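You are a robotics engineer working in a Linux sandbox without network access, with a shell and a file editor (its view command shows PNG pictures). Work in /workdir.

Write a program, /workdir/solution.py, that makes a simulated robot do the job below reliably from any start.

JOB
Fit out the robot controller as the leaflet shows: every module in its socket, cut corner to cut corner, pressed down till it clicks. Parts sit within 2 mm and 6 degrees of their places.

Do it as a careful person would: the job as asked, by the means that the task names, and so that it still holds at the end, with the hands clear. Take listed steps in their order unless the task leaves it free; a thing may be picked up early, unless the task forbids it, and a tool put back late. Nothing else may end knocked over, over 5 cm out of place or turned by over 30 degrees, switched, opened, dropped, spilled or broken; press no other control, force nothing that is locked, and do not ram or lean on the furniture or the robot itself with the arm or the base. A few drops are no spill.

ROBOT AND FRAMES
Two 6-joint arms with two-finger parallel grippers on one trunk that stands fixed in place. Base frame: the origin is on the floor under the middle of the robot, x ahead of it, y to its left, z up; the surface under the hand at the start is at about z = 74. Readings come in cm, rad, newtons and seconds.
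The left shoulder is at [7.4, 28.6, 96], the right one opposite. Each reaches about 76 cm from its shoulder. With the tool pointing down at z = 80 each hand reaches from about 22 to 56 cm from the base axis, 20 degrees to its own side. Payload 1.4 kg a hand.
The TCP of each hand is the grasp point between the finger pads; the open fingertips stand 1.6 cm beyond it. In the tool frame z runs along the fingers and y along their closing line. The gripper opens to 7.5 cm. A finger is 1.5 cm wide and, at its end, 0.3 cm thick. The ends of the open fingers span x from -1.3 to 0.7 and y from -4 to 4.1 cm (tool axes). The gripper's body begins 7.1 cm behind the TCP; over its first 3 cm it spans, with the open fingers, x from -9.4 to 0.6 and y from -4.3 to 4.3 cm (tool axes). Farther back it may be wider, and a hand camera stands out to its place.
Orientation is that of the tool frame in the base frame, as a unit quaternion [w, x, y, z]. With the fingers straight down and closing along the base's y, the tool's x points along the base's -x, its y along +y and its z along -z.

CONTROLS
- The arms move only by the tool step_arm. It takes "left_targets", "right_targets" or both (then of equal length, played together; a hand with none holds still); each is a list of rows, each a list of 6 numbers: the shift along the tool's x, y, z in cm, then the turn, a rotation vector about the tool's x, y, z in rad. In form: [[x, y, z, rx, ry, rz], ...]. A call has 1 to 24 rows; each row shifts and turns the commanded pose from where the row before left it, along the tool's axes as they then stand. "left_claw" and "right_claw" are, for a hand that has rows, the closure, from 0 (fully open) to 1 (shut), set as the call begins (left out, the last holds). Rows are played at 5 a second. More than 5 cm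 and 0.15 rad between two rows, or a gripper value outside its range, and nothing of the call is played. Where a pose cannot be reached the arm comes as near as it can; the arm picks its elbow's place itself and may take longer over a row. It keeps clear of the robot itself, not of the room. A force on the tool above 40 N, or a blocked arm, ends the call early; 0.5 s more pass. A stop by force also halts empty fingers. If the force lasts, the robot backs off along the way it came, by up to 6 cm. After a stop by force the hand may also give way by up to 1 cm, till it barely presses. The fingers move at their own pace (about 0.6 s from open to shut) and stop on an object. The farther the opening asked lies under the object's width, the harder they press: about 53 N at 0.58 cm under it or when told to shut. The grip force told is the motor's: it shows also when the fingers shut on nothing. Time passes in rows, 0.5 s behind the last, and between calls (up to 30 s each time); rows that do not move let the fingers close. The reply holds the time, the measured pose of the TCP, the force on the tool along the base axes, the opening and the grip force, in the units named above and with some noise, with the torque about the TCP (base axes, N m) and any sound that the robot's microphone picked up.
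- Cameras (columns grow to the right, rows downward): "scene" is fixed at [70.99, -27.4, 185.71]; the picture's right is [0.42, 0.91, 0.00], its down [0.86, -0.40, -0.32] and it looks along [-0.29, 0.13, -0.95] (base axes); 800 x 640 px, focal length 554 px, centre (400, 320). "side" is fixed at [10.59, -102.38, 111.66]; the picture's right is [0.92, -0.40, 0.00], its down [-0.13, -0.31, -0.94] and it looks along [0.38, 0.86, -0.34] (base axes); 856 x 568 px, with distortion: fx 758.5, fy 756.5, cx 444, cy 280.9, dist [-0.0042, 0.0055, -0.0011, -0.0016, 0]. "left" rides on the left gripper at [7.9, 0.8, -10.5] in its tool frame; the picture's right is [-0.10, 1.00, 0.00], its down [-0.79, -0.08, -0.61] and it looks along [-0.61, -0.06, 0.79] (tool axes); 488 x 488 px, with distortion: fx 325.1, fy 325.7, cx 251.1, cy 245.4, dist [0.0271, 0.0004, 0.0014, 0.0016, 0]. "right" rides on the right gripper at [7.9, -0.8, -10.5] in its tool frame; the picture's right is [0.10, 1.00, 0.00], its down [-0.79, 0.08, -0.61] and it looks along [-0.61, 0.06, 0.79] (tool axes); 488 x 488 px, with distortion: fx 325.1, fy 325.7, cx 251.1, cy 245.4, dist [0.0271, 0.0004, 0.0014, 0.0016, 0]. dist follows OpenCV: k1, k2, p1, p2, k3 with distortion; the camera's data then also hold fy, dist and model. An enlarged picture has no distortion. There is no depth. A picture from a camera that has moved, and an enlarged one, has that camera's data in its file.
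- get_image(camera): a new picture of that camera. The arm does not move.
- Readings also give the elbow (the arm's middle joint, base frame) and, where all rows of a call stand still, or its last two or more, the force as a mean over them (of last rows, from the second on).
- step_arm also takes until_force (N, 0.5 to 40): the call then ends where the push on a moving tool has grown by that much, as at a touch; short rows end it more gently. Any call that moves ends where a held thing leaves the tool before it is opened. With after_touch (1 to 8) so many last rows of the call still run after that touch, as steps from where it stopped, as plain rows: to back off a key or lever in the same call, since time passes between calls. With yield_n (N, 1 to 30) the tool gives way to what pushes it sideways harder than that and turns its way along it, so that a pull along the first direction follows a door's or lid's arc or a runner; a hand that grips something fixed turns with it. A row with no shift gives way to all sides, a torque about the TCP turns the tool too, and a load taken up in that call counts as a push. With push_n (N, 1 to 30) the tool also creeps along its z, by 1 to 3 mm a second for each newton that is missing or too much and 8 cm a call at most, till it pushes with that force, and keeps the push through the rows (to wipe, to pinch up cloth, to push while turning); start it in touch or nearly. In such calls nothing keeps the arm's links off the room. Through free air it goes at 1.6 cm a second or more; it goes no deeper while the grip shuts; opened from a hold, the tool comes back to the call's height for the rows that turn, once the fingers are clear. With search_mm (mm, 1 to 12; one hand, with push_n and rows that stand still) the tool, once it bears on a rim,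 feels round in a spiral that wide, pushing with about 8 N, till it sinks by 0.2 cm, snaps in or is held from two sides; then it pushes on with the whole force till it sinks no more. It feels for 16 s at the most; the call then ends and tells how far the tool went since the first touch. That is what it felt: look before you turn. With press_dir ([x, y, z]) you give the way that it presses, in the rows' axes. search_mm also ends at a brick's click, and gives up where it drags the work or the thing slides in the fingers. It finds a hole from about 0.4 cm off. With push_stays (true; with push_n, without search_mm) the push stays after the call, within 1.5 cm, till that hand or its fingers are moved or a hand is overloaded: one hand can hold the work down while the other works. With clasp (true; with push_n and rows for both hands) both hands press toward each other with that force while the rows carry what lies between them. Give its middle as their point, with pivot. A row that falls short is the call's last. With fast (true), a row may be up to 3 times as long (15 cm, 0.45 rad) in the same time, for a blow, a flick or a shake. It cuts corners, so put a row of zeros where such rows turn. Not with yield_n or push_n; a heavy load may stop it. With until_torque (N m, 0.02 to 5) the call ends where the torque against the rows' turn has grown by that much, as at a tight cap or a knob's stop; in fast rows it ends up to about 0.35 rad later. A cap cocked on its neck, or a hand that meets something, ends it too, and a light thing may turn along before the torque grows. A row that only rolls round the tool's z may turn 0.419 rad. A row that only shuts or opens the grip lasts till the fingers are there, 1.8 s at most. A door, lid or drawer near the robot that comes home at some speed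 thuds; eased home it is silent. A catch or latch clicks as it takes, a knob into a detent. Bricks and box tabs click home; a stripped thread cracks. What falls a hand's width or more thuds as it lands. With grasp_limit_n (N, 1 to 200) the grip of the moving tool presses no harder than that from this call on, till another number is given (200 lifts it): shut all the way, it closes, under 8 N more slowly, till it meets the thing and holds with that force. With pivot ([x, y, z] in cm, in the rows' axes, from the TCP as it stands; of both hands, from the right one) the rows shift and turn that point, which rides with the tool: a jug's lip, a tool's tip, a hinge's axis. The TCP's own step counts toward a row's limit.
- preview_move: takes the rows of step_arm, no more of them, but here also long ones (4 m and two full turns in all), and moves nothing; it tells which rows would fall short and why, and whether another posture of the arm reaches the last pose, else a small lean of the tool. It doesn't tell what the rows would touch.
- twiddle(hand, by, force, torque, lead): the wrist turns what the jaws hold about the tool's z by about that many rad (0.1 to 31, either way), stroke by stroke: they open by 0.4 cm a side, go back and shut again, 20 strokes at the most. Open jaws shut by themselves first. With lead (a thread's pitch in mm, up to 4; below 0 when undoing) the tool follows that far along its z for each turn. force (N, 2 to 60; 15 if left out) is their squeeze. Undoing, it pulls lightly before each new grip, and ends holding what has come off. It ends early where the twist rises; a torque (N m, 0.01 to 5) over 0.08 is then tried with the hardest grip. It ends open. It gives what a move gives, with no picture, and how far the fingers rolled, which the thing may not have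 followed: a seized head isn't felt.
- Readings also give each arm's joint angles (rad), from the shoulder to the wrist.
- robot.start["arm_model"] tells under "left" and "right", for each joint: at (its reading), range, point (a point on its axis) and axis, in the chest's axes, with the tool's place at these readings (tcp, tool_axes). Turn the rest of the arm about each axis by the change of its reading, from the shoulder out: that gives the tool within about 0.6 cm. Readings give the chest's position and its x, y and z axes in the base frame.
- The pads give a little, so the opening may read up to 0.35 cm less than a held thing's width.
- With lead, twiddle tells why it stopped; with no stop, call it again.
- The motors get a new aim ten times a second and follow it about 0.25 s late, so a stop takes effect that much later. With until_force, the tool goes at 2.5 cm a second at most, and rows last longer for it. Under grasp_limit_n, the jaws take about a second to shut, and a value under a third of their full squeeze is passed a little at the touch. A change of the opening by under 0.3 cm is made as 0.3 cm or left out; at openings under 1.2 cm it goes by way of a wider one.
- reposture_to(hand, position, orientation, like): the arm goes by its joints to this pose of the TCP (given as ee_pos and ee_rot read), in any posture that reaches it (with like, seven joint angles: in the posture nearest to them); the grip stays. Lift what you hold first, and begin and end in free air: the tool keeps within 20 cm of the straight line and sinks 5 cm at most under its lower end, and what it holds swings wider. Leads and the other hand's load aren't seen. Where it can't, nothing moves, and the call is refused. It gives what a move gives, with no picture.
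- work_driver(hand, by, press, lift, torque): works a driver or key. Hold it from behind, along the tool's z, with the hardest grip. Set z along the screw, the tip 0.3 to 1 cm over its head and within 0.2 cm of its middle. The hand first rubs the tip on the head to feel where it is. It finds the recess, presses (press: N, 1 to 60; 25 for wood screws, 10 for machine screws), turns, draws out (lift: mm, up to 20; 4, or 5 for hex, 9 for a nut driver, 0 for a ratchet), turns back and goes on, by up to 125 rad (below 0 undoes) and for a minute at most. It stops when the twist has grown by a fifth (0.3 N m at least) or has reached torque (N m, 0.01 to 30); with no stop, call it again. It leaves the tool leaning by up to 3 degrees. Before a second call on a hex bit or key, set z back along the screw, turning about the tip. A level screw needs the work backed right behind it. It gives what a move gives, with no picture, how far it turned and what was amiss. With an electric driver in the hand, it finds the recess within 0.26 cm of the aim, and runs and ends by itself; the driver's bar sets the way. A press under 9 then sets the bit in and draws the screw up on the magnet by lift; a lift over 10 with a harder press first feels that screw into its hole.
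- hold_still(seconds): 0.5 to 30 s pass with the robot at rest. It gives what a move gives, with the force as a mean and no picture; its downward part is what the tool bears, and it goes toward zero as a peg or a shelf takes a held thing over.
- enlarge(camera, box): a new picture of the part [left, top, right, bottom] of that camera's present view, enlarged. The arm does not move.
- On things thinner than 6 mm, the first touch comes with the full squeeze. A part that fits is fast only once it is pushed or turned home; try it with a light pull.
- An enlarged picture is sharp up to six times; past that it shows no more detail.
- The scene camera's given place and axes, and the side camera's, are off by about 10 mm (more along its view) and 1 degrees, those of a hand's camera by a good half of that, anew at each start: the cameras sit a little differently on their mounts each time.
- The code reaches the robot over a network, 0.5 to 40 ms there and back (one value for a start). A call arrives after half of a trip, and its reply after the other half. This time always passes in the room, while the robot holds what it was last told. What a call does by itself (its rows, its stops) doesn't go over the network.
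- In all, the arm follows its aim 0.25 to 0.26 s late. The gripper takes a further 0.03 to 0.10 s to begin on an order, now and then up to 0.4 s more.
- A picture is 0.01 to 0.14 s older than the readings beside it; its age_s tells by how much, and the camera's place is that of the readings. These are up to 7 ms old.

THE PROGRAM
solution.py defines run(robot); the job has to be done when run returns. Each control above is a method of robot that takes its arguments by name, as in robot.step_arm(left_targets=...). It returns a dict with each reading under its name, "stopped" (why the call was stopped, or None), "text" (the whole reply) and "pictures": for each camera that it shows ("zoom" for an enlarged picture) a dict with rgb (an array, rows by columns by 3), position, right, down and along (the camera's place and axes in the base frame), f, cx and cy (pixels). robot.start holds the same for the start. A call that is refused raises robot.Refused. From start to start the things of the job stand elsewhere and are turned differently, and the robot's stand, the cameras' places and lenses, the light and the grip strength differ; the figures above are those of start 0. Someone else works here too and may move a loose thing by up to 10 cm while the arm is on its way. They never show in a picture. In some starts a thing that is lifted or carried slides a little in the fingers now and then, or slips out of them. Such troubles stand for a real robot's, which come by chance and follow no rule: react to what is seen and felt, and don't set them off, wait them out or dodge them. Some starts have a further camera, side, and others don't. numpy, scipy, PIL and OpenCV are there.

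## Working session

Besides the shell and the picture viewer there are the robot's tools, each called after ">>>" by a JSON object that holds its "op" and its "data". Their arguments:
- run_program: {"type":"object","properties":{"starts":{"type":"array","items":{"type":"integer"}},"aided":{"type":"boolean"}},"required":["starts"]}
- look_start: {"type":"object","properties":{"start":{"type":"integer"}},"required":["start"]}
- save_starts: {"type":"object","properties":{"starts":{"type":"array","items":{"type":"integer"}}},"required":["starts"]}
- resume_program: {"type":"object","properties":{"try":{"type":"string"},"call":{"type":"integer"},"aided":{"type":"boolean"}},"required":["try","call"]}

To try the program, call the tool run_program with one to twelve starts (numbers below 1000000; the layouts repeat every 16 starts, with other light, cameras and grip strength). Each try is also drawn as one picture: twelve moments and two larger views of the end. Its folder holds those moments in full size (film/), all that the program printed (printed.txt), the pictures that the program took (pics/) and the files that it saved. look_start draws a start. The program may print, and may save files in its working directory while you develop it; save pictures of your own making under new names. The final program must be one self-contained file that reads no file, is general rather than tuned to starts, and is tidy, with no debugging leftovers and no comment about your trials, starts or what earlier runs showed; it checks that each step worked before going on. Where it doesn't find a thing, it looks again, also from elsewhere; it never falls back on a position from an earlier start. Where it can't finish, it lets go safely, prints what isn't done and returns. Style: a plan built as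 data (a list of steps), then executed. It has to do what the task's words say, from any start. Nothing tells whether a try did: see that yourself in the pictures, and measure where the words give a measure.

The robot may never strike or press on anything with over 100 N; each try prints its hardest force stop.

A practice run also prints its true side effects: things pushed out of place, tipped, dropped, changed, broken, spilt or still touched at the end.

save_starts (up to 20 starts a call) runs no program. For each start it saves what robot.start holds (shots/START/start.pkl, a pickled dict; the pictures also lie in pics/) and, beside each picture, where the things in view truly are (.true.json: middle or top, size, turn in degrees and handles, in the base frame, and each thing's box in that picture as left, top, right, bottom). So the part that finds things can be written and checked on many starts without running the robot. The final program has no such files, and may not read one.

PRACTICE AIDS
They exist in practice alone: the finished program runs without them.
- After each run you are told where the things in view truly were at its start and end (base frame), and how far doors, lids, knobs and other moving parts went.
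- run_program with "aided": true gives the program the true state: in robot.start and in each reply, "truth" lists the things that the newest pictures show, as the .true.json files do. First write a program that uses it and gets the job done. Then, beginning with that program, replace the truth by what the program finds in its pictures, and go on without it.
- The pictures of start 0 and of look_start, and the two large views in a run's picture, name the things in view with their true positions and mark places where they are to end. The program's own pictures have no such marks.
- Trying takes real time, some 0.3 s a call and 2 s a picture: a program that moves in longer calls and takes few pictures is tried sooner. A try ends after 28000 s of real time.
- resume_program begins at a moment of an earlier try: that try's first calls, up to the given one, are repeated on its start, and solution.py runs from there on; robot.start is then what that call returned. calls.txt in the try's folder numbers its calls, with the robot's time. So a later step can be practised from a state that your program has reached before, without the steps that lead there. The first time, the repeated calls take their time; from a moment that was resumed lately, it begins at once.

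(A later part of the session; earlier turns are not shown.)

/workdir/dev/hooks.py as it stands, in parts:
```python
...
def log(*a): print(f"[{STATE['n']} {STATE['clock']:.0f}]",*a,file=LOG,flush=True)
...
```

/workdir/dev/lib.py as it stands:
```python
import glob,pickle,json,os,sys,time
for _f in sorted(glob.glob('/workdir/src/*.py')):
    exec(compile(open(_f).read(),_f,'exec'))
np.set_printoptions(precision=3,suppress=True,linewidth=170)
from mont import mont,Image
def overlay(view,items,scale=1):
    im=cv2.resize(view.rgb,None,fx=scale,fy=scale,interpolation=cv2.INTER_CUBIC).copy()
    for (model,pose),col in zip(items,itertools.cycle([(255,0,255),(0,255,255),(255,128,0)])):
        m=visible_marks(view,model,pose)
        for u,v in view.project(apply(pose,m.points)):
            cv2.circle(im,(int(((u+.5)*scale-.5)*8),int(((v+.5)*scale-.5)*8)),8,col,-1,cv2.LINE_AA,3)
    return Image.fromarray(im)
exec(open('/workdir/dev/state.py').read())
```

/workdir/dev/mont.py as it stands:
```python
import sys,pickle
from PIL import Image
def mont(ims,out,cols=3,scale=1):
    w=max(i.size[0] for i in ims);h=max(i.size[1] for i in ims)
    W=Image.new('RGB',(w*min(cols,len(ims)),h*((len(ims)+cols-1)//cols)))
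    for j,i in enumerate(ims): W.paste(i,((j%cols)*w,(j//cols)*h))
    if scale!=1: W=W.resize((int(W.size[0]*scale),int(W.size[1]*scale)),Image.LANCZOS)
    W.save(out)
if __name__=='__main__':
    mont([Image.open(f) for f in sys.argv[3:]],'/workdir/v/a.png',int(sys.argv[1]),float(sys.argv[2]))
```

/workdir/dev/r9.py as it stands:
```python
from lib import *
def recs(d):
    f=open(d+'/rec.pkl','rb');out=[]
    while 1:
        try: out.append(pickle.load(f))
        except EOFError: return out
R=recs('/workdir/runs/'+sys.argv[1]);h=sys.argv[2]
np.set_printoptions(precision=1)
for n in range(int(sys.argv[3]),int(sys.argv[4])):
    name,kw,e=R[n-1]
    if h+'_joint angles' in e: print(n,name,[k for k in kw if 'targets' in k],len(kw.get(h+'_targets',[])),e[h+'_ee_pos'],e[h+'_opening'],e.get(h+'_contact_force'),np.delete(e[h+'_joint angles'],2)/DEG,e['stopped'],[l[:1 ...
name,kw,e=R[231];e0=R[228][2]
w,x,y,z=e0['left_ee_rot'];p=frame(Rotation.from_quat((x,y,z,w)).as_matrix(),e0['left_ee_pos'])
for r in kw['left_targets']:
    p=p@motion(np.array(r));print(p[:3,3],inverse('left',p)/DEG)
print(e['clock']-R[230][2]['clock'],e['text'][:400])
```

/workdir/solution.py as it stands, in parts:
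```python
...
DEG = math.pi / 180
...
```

```bash
cd /workdir; cp dev/solution_025.py solution.py; cat > dev/r10.py <<'E'
from lib import *
import re
def recs(d):
    f=open(d+'/rec.pkl','rb');out=[]
    while 1:
        try: out.append(pickle.load(f))
        except EOFError: return out
np.set_printoptions(precision=0)
for d in sorted(sum([glob.glob(f'/workdir/runs/{a}*') for a in sys.argv[1:]],[])):
    L=open(d+'/log.txt').read().split('\n');R=None
    for i,l in enumerate(L):
        if 'TROUBLE' in l and 'stopped on its way' in l:
            R=R or recs(d);n=int(l[1:].split()[0]);h='left' if 'left' in l else 'right';e=R[n-1][2]
            plan=next(x for x in L[i::-1] if 'PLAN' in x)
            print(d[14:],n,np.array(e[h+'_ee_pos']),'F',np.array(e[h+'_contact_force']),'q',np.delete(e[h+'_joint angles'],2)/DEG,(e['stopped'] or next(x for x in e['text'].split('\n') if 'reach' in x)[50:])[:130],'|',plan[:100])
E
cd dev; python r10.py 026; grep -E "force on the tool" -B3 -A3 ../runs/026_start122/log.txt | cut -c1-140
```

```text
026_start120 328 [29. 29. 84.] F [-0. -1.  0.] q [ 1. 53. 86. 87. 90.  3.] rm can: row 1 (row 1: joint 4 at its end (1 is at the shoulder); short by 0.4 cm and 0.017 rad) | [320 416] PLAN left large amplifier (26.2,27.1,77.60)-y/0 yaw-1 x45 -> J1 q [ 0.35 61.97 83.97 81.3 
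026_start120 517 [36. 38. 83.] F [ 1.  1. -0.] q [-29.  60.  71.  88.  70.  27.] rm can: row 9 (row 9: joint 4 at its end (1 is at the shoulder); short by 0.7 cm and 0.0 rad) | [488 625] PLAN left large amplifier (34.3,7.3,75.30)+x/0 yaw-97 z90 -> (35.0,36.0,77.60)-y/0 yaw150 
026_start121 422 [32. 28. 82.] F [1. 1. 0.] q [-6. 60. 79. 88. 75. 14.] rm can: row 7 (row 7: joint 4 at its end (1 is at the shoulder); short by 0.7 cm and 0.0 rad) | [392 483] PLAN left large amplifier (61.9,29.4,75.30)+x/0 yaw-16 z90 -> (32.0,27.0,77.60)-y/0 yaw120
026_start122 284 [32. 35. 83.] F [-0. -1. -1.] q [  4.  56.  83.  88. 108. -23.] rm can: row 8 (row 8: joint 4 at its end (1 is at the shoulder); short by 0.6 cm and 0.0 rad) | [254 382] PLAN left power supply (34.4,10.4,76.00)+x/0 yaw-56 z90 -> (32.0,36.0,77.60)-y/0 yaw60 q [
026_start122 799 [ 54. -13.  80.] F [ 2. -1.  1.] q [ 14.  60.  55.  65.  88. 103.] stopped in row 1 (right hand): the force on the tool passed its limit at 40 N (the readings are from after the stop); the commande | [707 1001] PLAN right small amplifier (44.6,-34.6,76.80)+z/0 yaw-56 y0 -> J4 q [-12.26  43.36  92.54
[783 1071]   sink [ 0.   -0.11 -0.63] 0.4 lag -2.12
[784 1071]   board 0.87 222 [-1.   -0.13  0.03  0.06  0.59  0.57]
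[785 1071]   held small amplifier 0.66 102 off [-0.1   0.02  0.31] [ 0.03  0.1  -0.07] y -0.0 0.2s
[799 1082] STOPPED stopped in row 1 (right hand): the force on the tool passed its limit at 40 N (the readings are from after the stop); the
[799 1082] TROUBLE the right arm was stopped on its way
[801 1089] TEXT heard: pop
[804 1095]   ANEW [0.13 0.17]
```

```bash
cd /workdir; awk '{n=substr($1,2)+0} n>=707 && n<=850' runs/026_start122/log.txt | grep -vE "push \[-0. -0. -[47]\.\]" | cut -c1-135 | head -75; cd dev; sed -i '/^name,kw,e=R\[231\]/,$d' r9.py; python r9.py 026_start122 right 778 803 | cut -c1-110 | sed "s/step_arm \['right_targets'\]//"
```

```text
[707 1001] PLAN right small amplifier (44.6,-34.6,76.80)+z/0 yaw-56 y0 -> J4 q [-12.26  43.36  92.54  44.13  91.25  42.95]
[710 1006]   near small amplifier 0.93 179 (44.5,-34.7,76.84)+z/0 yaw-56 off [-0.04 -0.07  0.04] 0.2 0.4s
[712 1008]   sink [ 0.1  -0.01  0.08] 0.1 lag 0.17
[713 1008]   near small amplifier 0.94 179 (44.6,-34.7,76.81)+z/0 yaw-56 off [ 0.05 -0.03 -0.03] 0.1 0.4s
[715 1010]   sink [ 0.08 -0.06  0.02] 0.1 lag 0.18
[717 1012]   sink [-0.01  0.06  0.05] 0.2 lag 0.25
[719 1015]   grip 0 5.93 F [1.4 0.  1.7] lag 0.11
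[721 1016]   held small amplifier 0.55 134 off [ 0.19  0.01 -0.14] [-0.11 -0.22  0.12] y 0.01 0.2s
[724 1020]   held small amplifier 0.63 135 off [ 0.01  0.   -0.06] [0.06 0.31 0.  ] y 0.01 0.3s
[731 1026]   sink [-0.03  0.15  0.15] 0.1 lag 1.41
[732 1026]   board 0.88 196 [-0.03 -0.01 -0.1   0.03 -0.06  0.02]
[733 1026]   held small amplifier 0.71 101 off [-0.75 -0.    0.48] [-0.05 -0.34  0.02] y 0.01 0.2s
[754 1042] TEXT heard: snap
[756 1043]   sink [-0.05 -0.14 -0.28] 0.3 lag 2.3
[760 1048]   push [ -0.  -0. -10.] off [-0.13 -0.17  0.85] F [ -6.5 -10.9  24.2]
[761 1050]   push [0. 0. 0.] off [-0.05 -0.12  0.25] F [ -1.4 -10.1  12.9]
[761 1050]   PRESS outside
[762 1051]   sink [-0.03 -0.12 -0.92] 0.1 lag 1.12
[763 1051]   board 0.89 202 [-0.54 -0.09 -0.05 -0.08  0.28  0.31]
[764 1051]   held small amplifier 0.7 100 off [-0.38 -0.03 -0.23] [ 0.2  -6.03 -0.16] y -0.02 0.2s
[777 1063]   sink [ 0.03 -0.17  0.08] 0.4 lag -1.21
[781 1068]   push [ -0.  -0. -10.] off [-0.13 -0.17  1.16] F [ -5.2 -24.3  26.2]
[782 1070]   push [0. 0. 0.] off [ 0.   -0.13  0.26] F [ -6.9 -23.   11.4]
[782 1070]   PRESS outside
[783 1071]   sink [ 0.   -0.11 -0.63] 0.4 lag -2.12
[784 1071]   board 0.87 222 [-1.   -0.13  0.03  0.06  0.59  0.57]
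[785 1071]   held small amplifier 0.66 102 off [-0.1   0.02  0.31] [ 0.03  0.1  -0.07] y -0.0 0.2s
[799 1082] STOPPED stopped in row 1 (right hand): the force on the tool passed its limit at 40 N (the readings are from after the stop)
[799 1082] TROUBLE the right arm was stopped on its way
[801 1089] TEXT heard: pop
[804 1095]   ANEW [0.13 0.17]
[806 1095]   held small amplifier 0.49 102 off [ 0.05 -0.   -0.11] [ 0.04  0.1  -0.11] y -0.01 0.3s
[812 1100]   sink [0.1  0.01 0.41] 0.3 lag 1.69
[815 1102]   touch True F [0.6 2.1 9.8] lag 1.87 z 75.0
[816 1104]   grip 7.2 7.22 F [-0.3  0.2 -0.2] lag 2.01
[819 1108]   near small amplifier 0.92 179 (34.3,-12.4,76.86)+z/0 yaw30 off [-0.83 -0.38  0.06] 0.5 0.4s
[825 1114]   spot_board [ 0.   -0.   -0.01 -0.03 -0.03 -0.01]
[825 1114] COMB ['small amplifier'] [  5.78 -16.89 188.19]
[826 1114]   tumbled small amplifier [ 34.59 -11.3   76.  ] [0.86 0.8  0.77 0.68] (34.3,-12.3,76.73)+z/1 yaw30 7.6s
[843 1148]   identify small amplifier 4 26 0.91 (34.3,-12.3,76.84)+z/0 yaw30 10.2s
[843 1148] FOUND small amplifier (34.3,-12.3,76.80)+z/0 yaw30  truth [ 34.2  -12.43  76.8 ] tilt 0 [74.0, 79.6]
[843 1148] PLAN right small amplifier (34.3,-12.3,76.80)+z/0 yaw30 y0 -> J4 q [ 31.71  34.97 107.56  37.45  91.01   0.94]
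[846 1162]   near small amplifier 0.93 179 (34.3,-12.4,76.82)+z/0 yaw30 off [ 0.04 -0.05  0.02] 0.3 0.3s
[848 1164]   sink [-0.12 -0.05  0.04] 0.3 lag 0.1
[849 1164]   near small amplifier 0.92 179 (34.3,-12.4,76.80)+z/0 yaw30 off [ 0.02  0.   -0.01] 0.1 0.4s
778  5 [54.04, -12.18, 80.32] 5.93 [-5.3, -23.2, 15.4] [ 14.   59.4  57.   62.   85.
779  3 [54.02, -12.14, 80.24] 5.93 [-4.2, -23.2, 20.5] [ 14.1  59.   58.1  61.1  85.
780  3 [53.96, -12.14, 80.14] 5.93 [-9.2, -24.1, 22.5] [ 14.1  59.2  58.   61.2  85.
781  3 [53.92, -12.15, 80.08] 5.93 [-5.2, -24.3, 26.2] [ 14.1  59.1  58.2  61.1  85.
782  6 [54.04, -12.12, 80.34] 5.93 [-6.9, -23.0, 11.4] [ 14.   58.9  58.   61.2  85.
783  5 [54.05, -12.11, 80.39] 5.93 [-6.7, -24.4, 9.5] [ 14.   59.   57.7  61.5  85.1
786  1 [54.1, -12.03, 80.42] 5.93 [-10.2, -26.2, 10.1] [ 14.1  60.4  54.8  63.8  85.
787  1 [54.12, -12.0, 80.42] 5.93 [-9.1, -27.6, 10.1] [ 14.1  60.5  54.7  63.9  85.1
788  1 [54.13, -11.97, 80.44] 5.93 [-3.7, -27.8, 10.5] [ 14.2  60.4  54.8  63.8  85.
789  1 [54.11, -11.92, 80.46] 5.93 [-3.3, -28.0, 12.1] [ 14.3  59.9  55.7  63.   85.
790  1 [54.14, -11.9, 80.51] 5.93 [1.1, -28.0, 11.8] [ 14.3  59.8  55.9  62.8  85.1 
791  1 [54.14, -11.82, 80.44] 5.93 [-10.9, -33.0, 12.6] [ 14.4  60.   55.6  63.   85
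792  1 [54.15, -11.81, 80.44] 5.93 [-10.7, -32.9, 12.6] [ 14.4  60.1  55.5  63.1  85
793  1 [54.18, -11.8, 80.52] 5.93 [-0.8, -30.3, 13.2] [ 14.4  59.9  55.7  62.9  85.3
794  1 [54.14, -11.78, 80.45] 5.93 [-7.6, -32.4, 11.7] [ 14.5  60.   55.6  63.   85.
795  1 [54.16, -11.77, 80.45] 5.93 [-9.7, -32.2, 12.1] [ 14.4  60.1  55.4  63.1  85.
796  1 [54.18, -11.74, 80.5] 5.93 [-2.8, -32.1, 13.2] [ 14.5  60.1  55.2  63.2  85.3
797  1 [54.17, -11.72, 80.5] 5.93 [-3.6, -31.0, 12.6] [ 14.5  59.8  55.9  62.6  85.3
798  1 [54.15, -11.71, 80.46] 5.93 [-9.2, -33.8, 12.4] [ 14.5  59.8  55.9  62.7  85.
799  1 [54.04, -12.84, 80.42] 5.93 [1.8, -1.1, 1.4] [ 14.3  59.9  55.2  64.5  88.3 1
800  3 [54.08, -12.89, 80.42] 5.93 [-0.4, -1.1, 0.9] [ 14.2  59.8  55.4  64.3  88.1 
801  16 [48.17, -9.12, 90.66] 5.93 [1.1, 0.3, 0.3] [20.3 47.3 55.  72.5 86.4 63. ] N
802  16 [33.89, -12.11, 80.82] 5.93 [-0.8, -0.6, -0.2] [31.7 35.8 98.8 49.2 88.2  0.
```

```bash
cd /workdir; md5sum solution.py dev/solution_025.py; wc -l src/*; diff -r src dev/src_025 && echo same
```

```text
71f3c99c9ed23468bd5f1eeaf3ac363d  solution.py
71f3c99c9ed23468bd5f1eeaf3ac363d  dev/solution_025.py
   140 src/10_geometry.py
   153 src/20_arms.py
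   224 src/30_views.py
    55 src/32_gripper.py
   130 src/35_models.py
   292 src/40_finding.py
    82 src/45_space.py
   308 src/50_planning.py
   237 src/55_hand.py
   282 src/60_cell.py
   106 src/65_seeking.py
   252 src/70_handling.py
    91 src/80_job.py
  2352 total
same
```

```bash
cd /workdir; cat src/70_handling.py
```

```text
# ---------------------------------------------------------------- handling one module

# The forces (N) of successive pushes, and the offsets of successive tries to enter a socket.
PRESSES = (4, 7, 10, 14, 18, 23, 28, 34, 41)
NUDGES = [(0, 0, 0), (0, 0, 0), (0, 0.22, 0), (0, -0.22, 0), (0.22, 0, 0), (-0.22, 0, 0)]


def width_in(kind, held):
    return np.round(np.abs(held[1, :3])) @ kind.size


def squared(held):
    """The pose in the tool's axes that a module takes when the fingers shut on it."""
    axis = np.argmax(np.abs(held[1, :3]))
    across = held[:3, axis] * np.sign(held[1, axis])
    return frame(turn_onto(across, EY) @ held[:3, :3], held[:3, 3] * (1, 0, 1))


def find_near(view, kind, pose, reach, tilt):
    """The best fit of a module that rests about as given: within reach cm, and tilted by some rad at most."""
    pixels = view.f / np.linalg.norm(pose[:3, 3] - view.pose[:3, 3])
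    sight = unit(pose[:3, 3] - view.pose[:3, 3])
    guesses = [frame(rot(yaw * DEG * EZ) @ pose[:3, :3], pose[:3, 3] + depth * min(reach, 1) * sight)
               for yaw in np.arange(-3, 4) * 3 * reach for depth in (-1, -0.5, 0, 0.5, 1)]
    fits = [fit_edges([view], kind, guess, level_slack(guess, 2, 0.4, tilt, 0.2), (12, 8, 6, 4, 3, 2),
                      frame(guess[:3, :3], (*guess[:2, 3], pose[2, 3])))
            for _, guess in slide_search(view, kind, guesses, reach * pixels)[:5] + [(0, pose)]]
    return max(fits, key=lambda fit: fit.support - 0.08 * apart(fit.pose, pose)[0])


def find_held(view, tool, kind, held, reach, trust=0.2):
    """The best fit of a module between the fingers.

    A fit far from held has to be better by trust, and by more where it turns edges out of the camera's sight.
    """
    sight = unit((held[:3, 3] - apply(inv(tool), view.pose[:3, 3])) * (1, 0, 1))
    pixels = view.f / np.linalg.norm((tool @ held)[:3, 3] - view.pose[:3, 3])
    guesses = [tool @ frame(rot(angle * DEG * EY), depth * min(reach, 1) * sight) @ held
               for angle in np.arange(-12 * reach, 12 * reach + 1, 3) for depth in (-1, -0.5, 0, 0.5, 1)]

    def refined(pose, slide, turn):
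        pose = tool @ squared(inv(tool) @ pose)
        return fit_edges([view], kind, pose, slack_in(tool, pose, (slide, 0.05, slide, 0.008, turn, 0.008)),
                         (12, 8, 6, 4, 3, 2))

    def merit(fit):
        far, turn = apart(fit.pose, tool @ held)
        return fit.support - min(trust, 0.25 * far + 0.035 * turn)

    places = [pose for _, pose in slide_search(view, kind, guesses, reach * pixels)[:5]]
    fits = [refined(pose, 1, 0.1) for pose in places]
    fits += [refined(frame((tool @ held)[:3, :3], pose[:3, 3]), 0.5, 0.008) for pose in places[:2]]
    unmoved = refined(tool @ held, 0.15, 0.008)
    moved = max(fits, key=merit, default=unmoved)
    hidden = 1 - math.sqrt(min(1.0, moved.count / max(unmoved.count, 1)))
    return moved if merit(moved) - hidden * moved.support > merit(unmoved) else unmoved


class Handler:
    """Picks, places, drags and seats modules."""

    def __init__(self, cell, seeker):
        self.cell, self.seeker = cell, seeker

    def look(self, hand, part, expected, reach):
        """The part's pose as the hand's camera sees it. A part that is not there is struck off."""
        view = hand.close_up(expected[:3, 3], part.kind.body.radius + reach + 0.6)
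        open_count = len(visible_marks(view, part.kind, expected))
        view.blockers += self.cell.screens(part)
        if len(visible_marks(view, part.kind, expected)) < 0.35 * open_count:
            return expected
        flat = rests_flat(part.kind, part.pose)
        fit = find_near(view, part.kind, expected, reach, 0.01 if flat else 0.03)
        if fit.support < 0.45 or fit.count < 20:
            self.cell.parts.remove(part)
            raise Trouble(f"the {part.kind.name} is not where it was")
        part.pose = settled(part.kind, fit.pose) if flat else fit.pose
        part.sure = part.sure or shows_way_round(view, part.kind, fit.pose)
        return fit.pose

    def approach(self, hand, part, grasp, gape):
        """Hover over a part, ready for a grasp; gives the part's pose as seen from there."""
        self.cell.make_way_for(hand)
        planned, relief = part.pose, self.cell.relief()
        points = apply(planned @ grasp, hand.outline(gape))
        rise = max(reach_over(part.kind, planned, points), -relief.room(Relief.FINE, points))
        hand.travel(shift((rise + 1.6) * EZ) @ planned @ grasp, relief, gape)
        hand.play([hand.aim])
        seen = self.look(hand, part, planned, 1.2)
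        far, turn = apart(planned, part.pose)
        if far > 0.9 or turn > 8:
            part.surprises += 1
            text = f"the {part.kind.name} lies otherwise than planned for"
            raise hand.failure(text) if part.surprises > 1 else Trouble(text)
        return seen

    def pick(self, hand, part, grasp):
        kind, width = part.kind, width_in(part.kind, inv(grasp))
        gape = min(width + TABLE_GAP, WIDEST)
        seen = self.approach(hand, part, grasp, gape)
        if not part.sure:
            self.seeker.confirm(part)
            raise Trouble(f"the {kind.name} needed a closer look")
        for _ in range(4):
            across = (seen @ grasp)[:3, 1]
            up = unit(EZ - across * across[2])
            rise = reach_over(kind, seen, apply(seen @ grasp, finger_points(gape)), up)
            hand.sink(shift((rise + 0.8) * up) @ seen @ grasp, 0.2, step=0.6)
            seen = self.look(hand, part, seen, 0.4)
            hand.sink(shift((rise + 0.2) * up) @ seen @ grasp, np.clip((gape - width) / 4, 0.06, 0.2))
            if hand.sink(shift(max(0, rise - 0.5) * up) @ seen @ grasp, step=0.4) < 0.3:
                break
            hand.slide((hand.lag() + 2.2) * EZ)
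        else:
            raise hand.failure(f"the fingers do not get around the {kind.name}")
        hand.slide(((seen @ grasp)[2, 3] - hand.tool[2, 3]) / up[2] * up, 0.7)
        held = squared(inv(hand.tool) @ seen)
        hand.grip(0)
        self.cell.parts.remove(part)
        hand.load = (kind, held)
        if not -0.5 < hand.opening - width < 0.25:
            self.let_go(hand, TABLE_GAP)
            raise hand.failure(f"the fingers miss the {kind.name}")
        hand.slide(2.0 * EZ)
        self.check_load(hand, 0.6)

    def check_load(self, hand, reach, trust=0.2):
        """See how the module sits in the fingers."""
        kind, held = hand.load
        if hand.opening < width_in(kind, held) - 0.6:
            raise Trouble(f"the {kind.name} has slipped out")
        view = hand.close_up((hand.tool @ held)[:3, 3], kind.body.radius + reach + 0.3)
        fit = find_held(view, hand.tool, kind, held, reach, trust)
        if fit.support > 0.4:
            hand.load = (kind, inv(hand.tool) @ fit.pose)

    def carry(self, hand, pose, over):
        """Bring the load to so many cm over a pose."""
        hand.travel(shift(over * EZ) @ pose @ inv(hand.load[1]), self.cell.relief())
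        hand.play([hand.aim])
        self.check_load(hand, 1.0)

    def let_go(self, hand, gap):
        """Open the fingers and raise them till the readings show them clear of the module."""
        kind, held = hand.load
        pose, gape = hand.tool @ held, min(width_in(kind, held) + gap, WIDEST)
        hand.load = None
        hand.grip(gape)
        for _ in range(4):
            depth = reach_over(kind, pose, apply(hand.tool, finger_points(gape)))
            if depth > -0.6:
                hand.slide((depth + 1.2) * EZ, 0.6)

    def place(self, hand, pose):
        self.carry(hand, pose, 2.5)
        kind, held = hand.load
        hand.sink(shift(0.6 * EZ) @ pose @ inv(held), 0.4, step=0.7)
        hand.touch_down(2.4)
        part = Part(kind, settled(kind, hand.tool @ held))
        self.cell.parts.append(part)
        self.let_go(hand, TABLE_GAP)
        self.look(hand, part, part.pose, 0.8)
        return part

    def lower(self, hand):
        """Set any load down on whatever is under it."""
        if hand.load:
            hand.touch_down(25, step=0.5)
            self.let_go(hand, TABLE_GAP)

    def sight_seat(self, hand, socket):
        """Where the module's seat is, as the hand's camera sees the board from here."""
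        cell, view = self.cell, hand.picture()
        if hand.load:
            view.blockers.append((hand.load[0].body, hand.tool @ hand.load[1], 0.15))
        view.blockers += cell.screens()[len(cell.fixtures()):]
        fit = find_board([view], [cell.board], 14, slack_in(seat_of(socket), np.eye(4), [0.25] * 3 + [0.008] * 3))
        if fit.support < 0.45:
            return cell.seat(socket)
        seat = inv(hand.tool) @ fit.pose @ seat_of(socket)
        hand.learn(cell.board, fit)
        return hand.tool @ seat

    def press(self, hand, tool, point):
        """Push down harder and harder toward a pose of the tool, easing off each time. Tells what came of it."""
        outcome, clicks, softness = "stuck", hand.clicks, hand.softness(tool, point)
        hand.slide(-0.9 * EZ, 0.3)
        for force in PRESSES:
            kept = min(force, 10, 6.5 / softness)
            stop = hand.push(point, [(tool, -force * EZ)] * (2 if force > kept else 0) + [(tool, -kept * EZ)])
            off = apply(hand.tool, point) - apply(tool, point)
            if hand.clicks > clicks:
                outcome = "home"
            elif np.linalg.norm(off[:2]) > 0.75:
                outcome = "tipped"
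            elif force >= 10 and off[2] + kept * (0.012 + 0.045 * softness) > 0.87:
                outcome = "outside"
            if outcome != "stuck" or (stop and "blocked" not in stop):
                break
        hand.push(point, [(shift(max(0.0, off[2]) * EZ) @ tool, np.zeros(3))])
        return outcome

    def insert(self, hand, socket):
        """Press the load into a socket. One that goes in but does not click is left there, to be looked at anew."""
        kind, seat = hand.load[0], self.cell.seat(socket)
        self.carry(hand, seat, SOCKET_DEPTH + 1.7)
        for nudge in NUDGES:
            hand.sink(shift((SOCKET_DEPTH + 0.9) * EZ) @ seat @ inv(hand.load[1]), 0.25, step=0.6)
            seat = self.sight_seat(hand, socket)
            self.check_load(hand, 0.5)
            tool, foot = seat @ shift(nudge) @ inv(hand.load[1]), apply(hand.load[1], -kind.size[2] / 2 * EZ)
            hand.sink(shift((SOCKET_DEPTH + 0.2) * EZ) @ tool, 0.07, foot, step=0.25)
            outcome = self.press(hand, tool, foot)
            if outcome == "home":
                self.cell.parts.append(Part(kind, self.cell.seat(socket), socket, home=True))
            if outcome in ("home", "stuck"):
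                return self.let_go(hand, SOCKET_GAP)
            hand.slide((SOCKET_DEPTH + 1.4 - (hand.tool @ hand.load[1] - seat)[2, 3]) * EZ, 0.5)
            if outcome == "tipped":
                self.check_load(hand, 2.5, trust=0.03)
                break
        raise hand.failure(f"the {kind.name} does not go into {socket}")

    def tamp(self, hand, part, touch):
        kind, socket = part.kind, part.socket
        self.cell.make_way_for(hand)
        hand.travel(shift(3 * EZ) @ part.pose @ touch, self.cell.relief(), 0)
        hand.play([hand.aim])
        tool, tip = self.sight_seat(hand, socket) @ touch, apply(inv(touch), kind.size[2] / 2 * EZ)
        hand.sink(shift(1.3 * EZ) @ tool, 0.1, tip)
        part.home = self.press(hand, tool, tip) == "home"
        self.cell.tamps[socket] += 1
        if not part.home:
            self.cell.parts.remove(part)
        hand.slide(3 * EZ)
        if not part.home:
            raise hand.failure(f"the {kind.name} does not click in {socket}")

    def drag(self, hand, part, touch, vector):
        seen = self.approach(hand, part, touch, 0)
        hand.sink(shift(0.5 * EZ) @ seen @ touch, 0.2)
        self.cell.parts.remove(part)
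        touched = hand.touch_down(2.0)
        if touched:
            start, pull = hand.tool, 2.5 * unit(vector) - 6 * EZ
            way = [shift(share * vector) @ start for share in np.linspace(0, 1, int(np.linalg.norm(vector) / 5) + 2)]
            hand.push(TIP_CORNERS.mean(0), [(start, -6 * EZ)] * 2 + [(pose, pull) for pose in way[1:]]
                      + [(way[-1], -6 * EZ), (shift(0.5 * EZ) @ way[-1], np.zeros(3))])
        hand.slide(3 * EZ)
        if not touched:
            raise hand.failure(f"the fingers miss the top of the {part.kind.name}")
```

```bash
cd /workdir; cat src/55_hand.py
```

```text
# ---------------------------------------------------------------- driving one arm


class Trouble(Exception):
    """A step did not go as planned."""


class Deadlock(Trouble):
    """As things are seen to lie, no action leads on."""


class Hand:
    """One arm with its gripper and camera.

    aim is the commanded pose and read the pose that the motors report; tool is where the fingers truly are.
    trail is how far each joint last stayed behind its aim in free air. clicks counts the clicks heard in its moves.
    shunned lists the poses of the tool in which something went wrong.
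    """

    def __init__(self, robot, name):
        self.robot, self.name, self.kinematics = robot, name, Kinematics(name)
        self.take(robot.start)
        self.aim = self.read
        self.lens = View(robot.start["pictures"][name])
        self.told_mount = self.mount = inv(self.read) @ self.lens.pose
        self.load, self.trail, self.clicks, self.shunned = None, np.zeros(6), 0, []

    def take(self, reply):
        w, x, y, z = reply[self.name + "_ee_rot"]
        self.read = frame(Rotation.from_quat((x, y, z, w)).as_matrix(), reply[self.name + "_ee_pos"])
        self.opening = reply[self.name + "_opening"]

    @property
    def joints(self):
        return inverse(self.name, self.read)

    @property
    def tool(self):
        return self.kinematics.tool(self.joints)

    def reading_at(self, pose):
        return forward(self.name, self.kinematics.joints(pose, STRAIGHTEST))

    def failure(self, text, pose=None):
        """Shun a pose, or the present one; gives the trouble to raise."""
        self.shunned.append(self.tool if pose is None else pose)
        return Trouble(text)

    def dislike(self, tools):
        """A cost for poses of the tool that are like a shunned one."""
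        cost = np.zeros(tools.shape[:-2])
        for pose in self.shunned:
            near = np.linalg.norm((tools[..., :3, 3] - pose[:3, 3]) * (1, 1, 0.25), axis=-1) < 3
            cost += 2.0 * (near & (np.sum(tools[..., :3, :3] * pose[:3, :3], (-1, -2)) > 2.92))
        return cost

    def play(self, aims, gape=None):
        """Command a row for each of up to 24 poses; tells why the arm stopped short, if it did."""
        order = {self.name + "_targets": [six_of(inv(a) @ b).tolist() for a, b in zip([self.aim] + list(aims), aims)]}
        if gape is not None:
            order[self.name + "_claw"] = 1 - min(gape, WIDEST) / WIDEST
        try:
            reply = self.robot.step_arm(**order)
        except self.robot.Refused as refusal:
            raise Trouble(f"a move of the {self.name} arm is refused: {refusal}") from refusal
        self.take(reply)
        lines = reply["text"].splitlines()
        self.clicks += any(line.startswith("heard") and ("snap" in line or "click" in line) for line in lines)
        stop = reply["stopped"] or next((line for line in lines if "out of reach" in line), None)
        self.aim = self.read if stop else aims[-1]
        return stop

    def follow(self, aims, paces, gape=None):
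        """Go through closely spaced poses, at so many cm a row, with a gentle start and end."""
        aims = [self.aim] + list(aims)
        lengths = [max(far / pace, turn / (2.0 * pace), 1e-6)
                   for (far, turn), pace in zip(map(apart, aims, aims[1:]), np.broadcast_to(paces, len(aims) - 1))]
        passed = np.concatenate([[0], np.cumsum(lengths)])
        calls = math.ceil(passed[-1] / 20)
        for call in range(calls):
            length = passed[-1] / calls
            speeds = np.array([0.5] + [1.0] * math.ceil(length - 1.3) + [0.55, 0.25] if length > 1 else [1.0])
            places = np.interp((call + np.cumsum(speeds) / speeds.sum()) * length, passed, np.arange(len(aims)))
            before = np.minimum(places.astype(int), len(aims) - 2)
            stop = self.play([between(aims[i], aims[i + 1], place - i) for i, place in zip(before, places)], gape)
            if stop and "left the tool" in stop:
                raise Trouble(f"a module has slipped out of the {self.name} hand")
            if stop:
                raise self.failure(f"the {self.name} arm was stopped on its way", aims[-1])

    def grip(self, gape):
        self.play([self.aim] * 2, gape)

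    def outline(self, gape):
        points = [finger_points(gape), body_points(gape)]
        return np.vstack(points + ([apply(self.load[1], self.load[0].skin)] if self.load else []))

    def travel(self, goal, relief, gape=None):
        """Go to a pose by a way that clears everything."""
        aimed = inverse(self.name, self.aim)
        start = self.kinematics.tool(aimed - self.bearing(aimed))
        found = find_way(self.kinematics, relief, start, goal, self.outline(max(self.opening, gape or 0)))
        if found is None:
            raise self.failure(f"the {self.name} arm finds no free way", goal)
        way, in_open = found
        aims = self.kinematics.allowed(way + self.bearing(way))
        aims[:, 2] = np.maximum(aims[:, 2], FOREARM_RISE + 5 * DEG)
        self.follow(forward(self.name, aims), np.where(in_open, 3.8, 2.0), gape)
        self.arrive(way[-1])

    def arrive(self, joints):
        """Make sure that the arm has come near these readings, in free air."""
        wanted, aim = forward(self.name, joints), self.aim
        for mend in (lambda: self.play([self.aim] * 2), lambda: self.aim_anew(aim), lambda: self.play([self.aim] * 4)):
            far, turn = apart(self.read, wanted)
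            if (far < 0.8 and turn < 2) or far > 6 or turn > 15:
                break
            mend()
        far, turn = apart(self.read, wanted)
        if far > 1.5 or turn > 3.5:
            self.aim_anew(self.read)
            raise self.failure(f"the {self.name} arm does not get to its place", self.kinematics.tool(joints))

    def aim_anew(self, pose):
        """Command a near pose outright, since after a stop the aim is known only roughly."""
        x, y, z, w = Rotation.from_matrix(pose[:3, :3]).as_quat().tolist()
        try:
            self.take(self.robot.reposture_to(hand=self.name, position=pose[:3, 3].tolist(), orientation=[w, x, y, z],
                                              like=np.insert(inverse(self.name, pose), 2, 0).tolist()))
        except self.robot.Refused:
            return
        self.aim = pose

    def slide(self, vector, pace=1.0, gape=None):
        """Shift the tool truly by a vector, keeping what the aim is ahead of the reading."""
        tool = self.kinematics.tool(inverse(self.name, self.aim))
        parts = np.linspace(0, 1, int(np.linalg.norm(vector)) + 2)[1:, None]
        self.follow(self.reading_at(shift(parts * vector) @ tool), pace, gape)

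    def lag(self):
        """How far the tool stays above its aim."""
        return self.read[2, 3] - self.aim[2, 3]

    def sink(self, goal, within=1.0, point=(0, 0, TIP), step=0.35):
        """Go down to a pose in short steps, steering a point of the tool by the readings to within so many cm.

        Ends early where the tool bears on something. Gives how far it stays above the pose.
        """
        wanted, point, stalls = self.reading_at(goal), np.array([*point, 1]), 0
        free = self.lag()
        for _ in range(40):
            miss = ((wanted - self.read) @ point)[:3]
            across, level = np.linalg.norm(miss[:2]), miss[2] > -0.1
            steady = across < within * (1 + 0.2 * stalls) and apart(wanted, self.read)[1] < 0.8 + 0.2 * stalls
            if (level and steady) or self.lag() > free + 1.4:
                break
            stalls += level
            down = np.clip(miss[2], -step if across < 0.3 else -step / 3, 0)
            mend = between(self.read, shift(-miss[2] * EZ) @ wanted, 0.9 if across > 0.2 else 0.7) @ inv(self.read)
            self.follow([shift(down * EZ) @ mend @ self.aim], 1.0)
            free = min(free, self.lag())
        self.trail = inverse(self.name, self.aim) - self.joints
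        return -miss[2]

    def touch_down(self, most, step=0.3):
        """Go on down till the tool bears on something, and ease off; tells whether it met anything."""
        free = self.lag()
        for _ in range(math.ceil(most / step)):
            self.slide(-step * EZ)
            free = min(free, self.lag())
            if self.lag() > free + 0.55:
                self.slide((self.lag() - free - 0.15) * EZ)
                return True
        return False

    def straining(self, joints, point, force):
        """The aim's lead in each of the soft joints with which a point of the tool pushes with a force."""
        links = link_frames(self.name, joints)
        axes, origins = joint_screws(self.name, links)
        lead = np.cross(axes, ((links[-1] @ (*point, 1))[..., None, :3] - origins) / 100) @ force / JOINT_STIFFNESS
        return lead * min(1.0, 0.56 / max(np.abs(lead).max(), 1e-9))

    def bearing(self, joints):
        """The lead that bears the load's weight."""
        return self.straining(joints, self.load[1][:3, 3], self.load[0].weight * EZ) if self.load else 0.0

    def softness(self, pose, point):
        """How far (cm) the aim has to lead for each newton of a downward push."""
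        joints = self.kinematics.joints(pose, STRAIGHTEST)
        lead = self.straining(joints, point, -EZ)
        return max(apart(forward(self.name, joints), forward(self.name, joints + lead))[0], 34 * np.abs(lead).max())

    def push(self, point, stages):
        """In one call go through stages: poses of the tool, each with the force with which a point of it pushes."""
        goals = [inverse(self.name, self.aim)]
        for pose, force in stages:
            joints = self.kinematics.joints(pose, STRAIGHTEST)
            goal = joints + self.trail + self.straining(joints, point, force)
            goal[2] = max(goal[2], FOREARM_RISE + 5 * DEG)
            goals.append(np.clip(goal, JOINT_LOW + DEG, JOINT_HIGH - DEG))
        ends = forward(self.name, np.array(goals))
        lengths = np.array([max(far, turn / 1.7, 0.01) for far, turn in map(apart, ends, ends[1:])])
        choices = np.ceil(lengths / np.arange(1.5, 4.7, 0.1)[:, None])
        counts = next((counts for counts in choices if counts.sum() < 24), None)
        if counts is None:
            raise self.failure(f"the {self.name} arm cannot push so far")
        way = [np.linspace(a, b, int(count) + 1)[1:] for a, b, count in zip(goals, goals[1:], counts)]
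        return self.play(list(forward(self.name, np.vstack(way + goals[-1:]))))

    def picture(self, box=None):
        """A view from the hand's camera, posed as well as the arm is known."""
        if box is None:
            picture = self.robot.get_image(camera=self.name)["pictures"][self.name]
        else:
            picture = self.robot.enlarge(camera=self.name, box=box)["pictures"]["zoom"]
        self.read = camera_pose(picture) @ inv(self.told_mount)
        return self.pose_view(View(picture))

    def close_up(self, point, half):
        return self.picture(zoom_box(self.pose_view(self.lens), point, half))

    def pose_view(self, view):
        view.pose = self.tool @ self.mount
        view.blockers = gripper_blockers(self.tool, self.opening)
        return view

    def learn(self, board, fit):
        """The board, which stands at board, was seen at fit.pose: correct the arm's model."""
        carry = adjoint(inv(self.tool) @ fit.pose)
        self.kinematics.learn(self.joints, board @ inv(fit.pose) @ self.tool, carry @ fit.spread @ carry.T)


def tool_pose(place, bearing=0.0, tilt=0.0, lean=0.0, roll=0.0):
    """The tool tilted outward along a bearing, then leant and rolled; degrees."""
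    turn = rot(bearing * DEG * EZ) @ rot(-tilt * DEG * EY) @ rot(lean * DEG * EX) @ rot(roll * DEG * EZ)
    return frame(turn @ DOWN, place)
```

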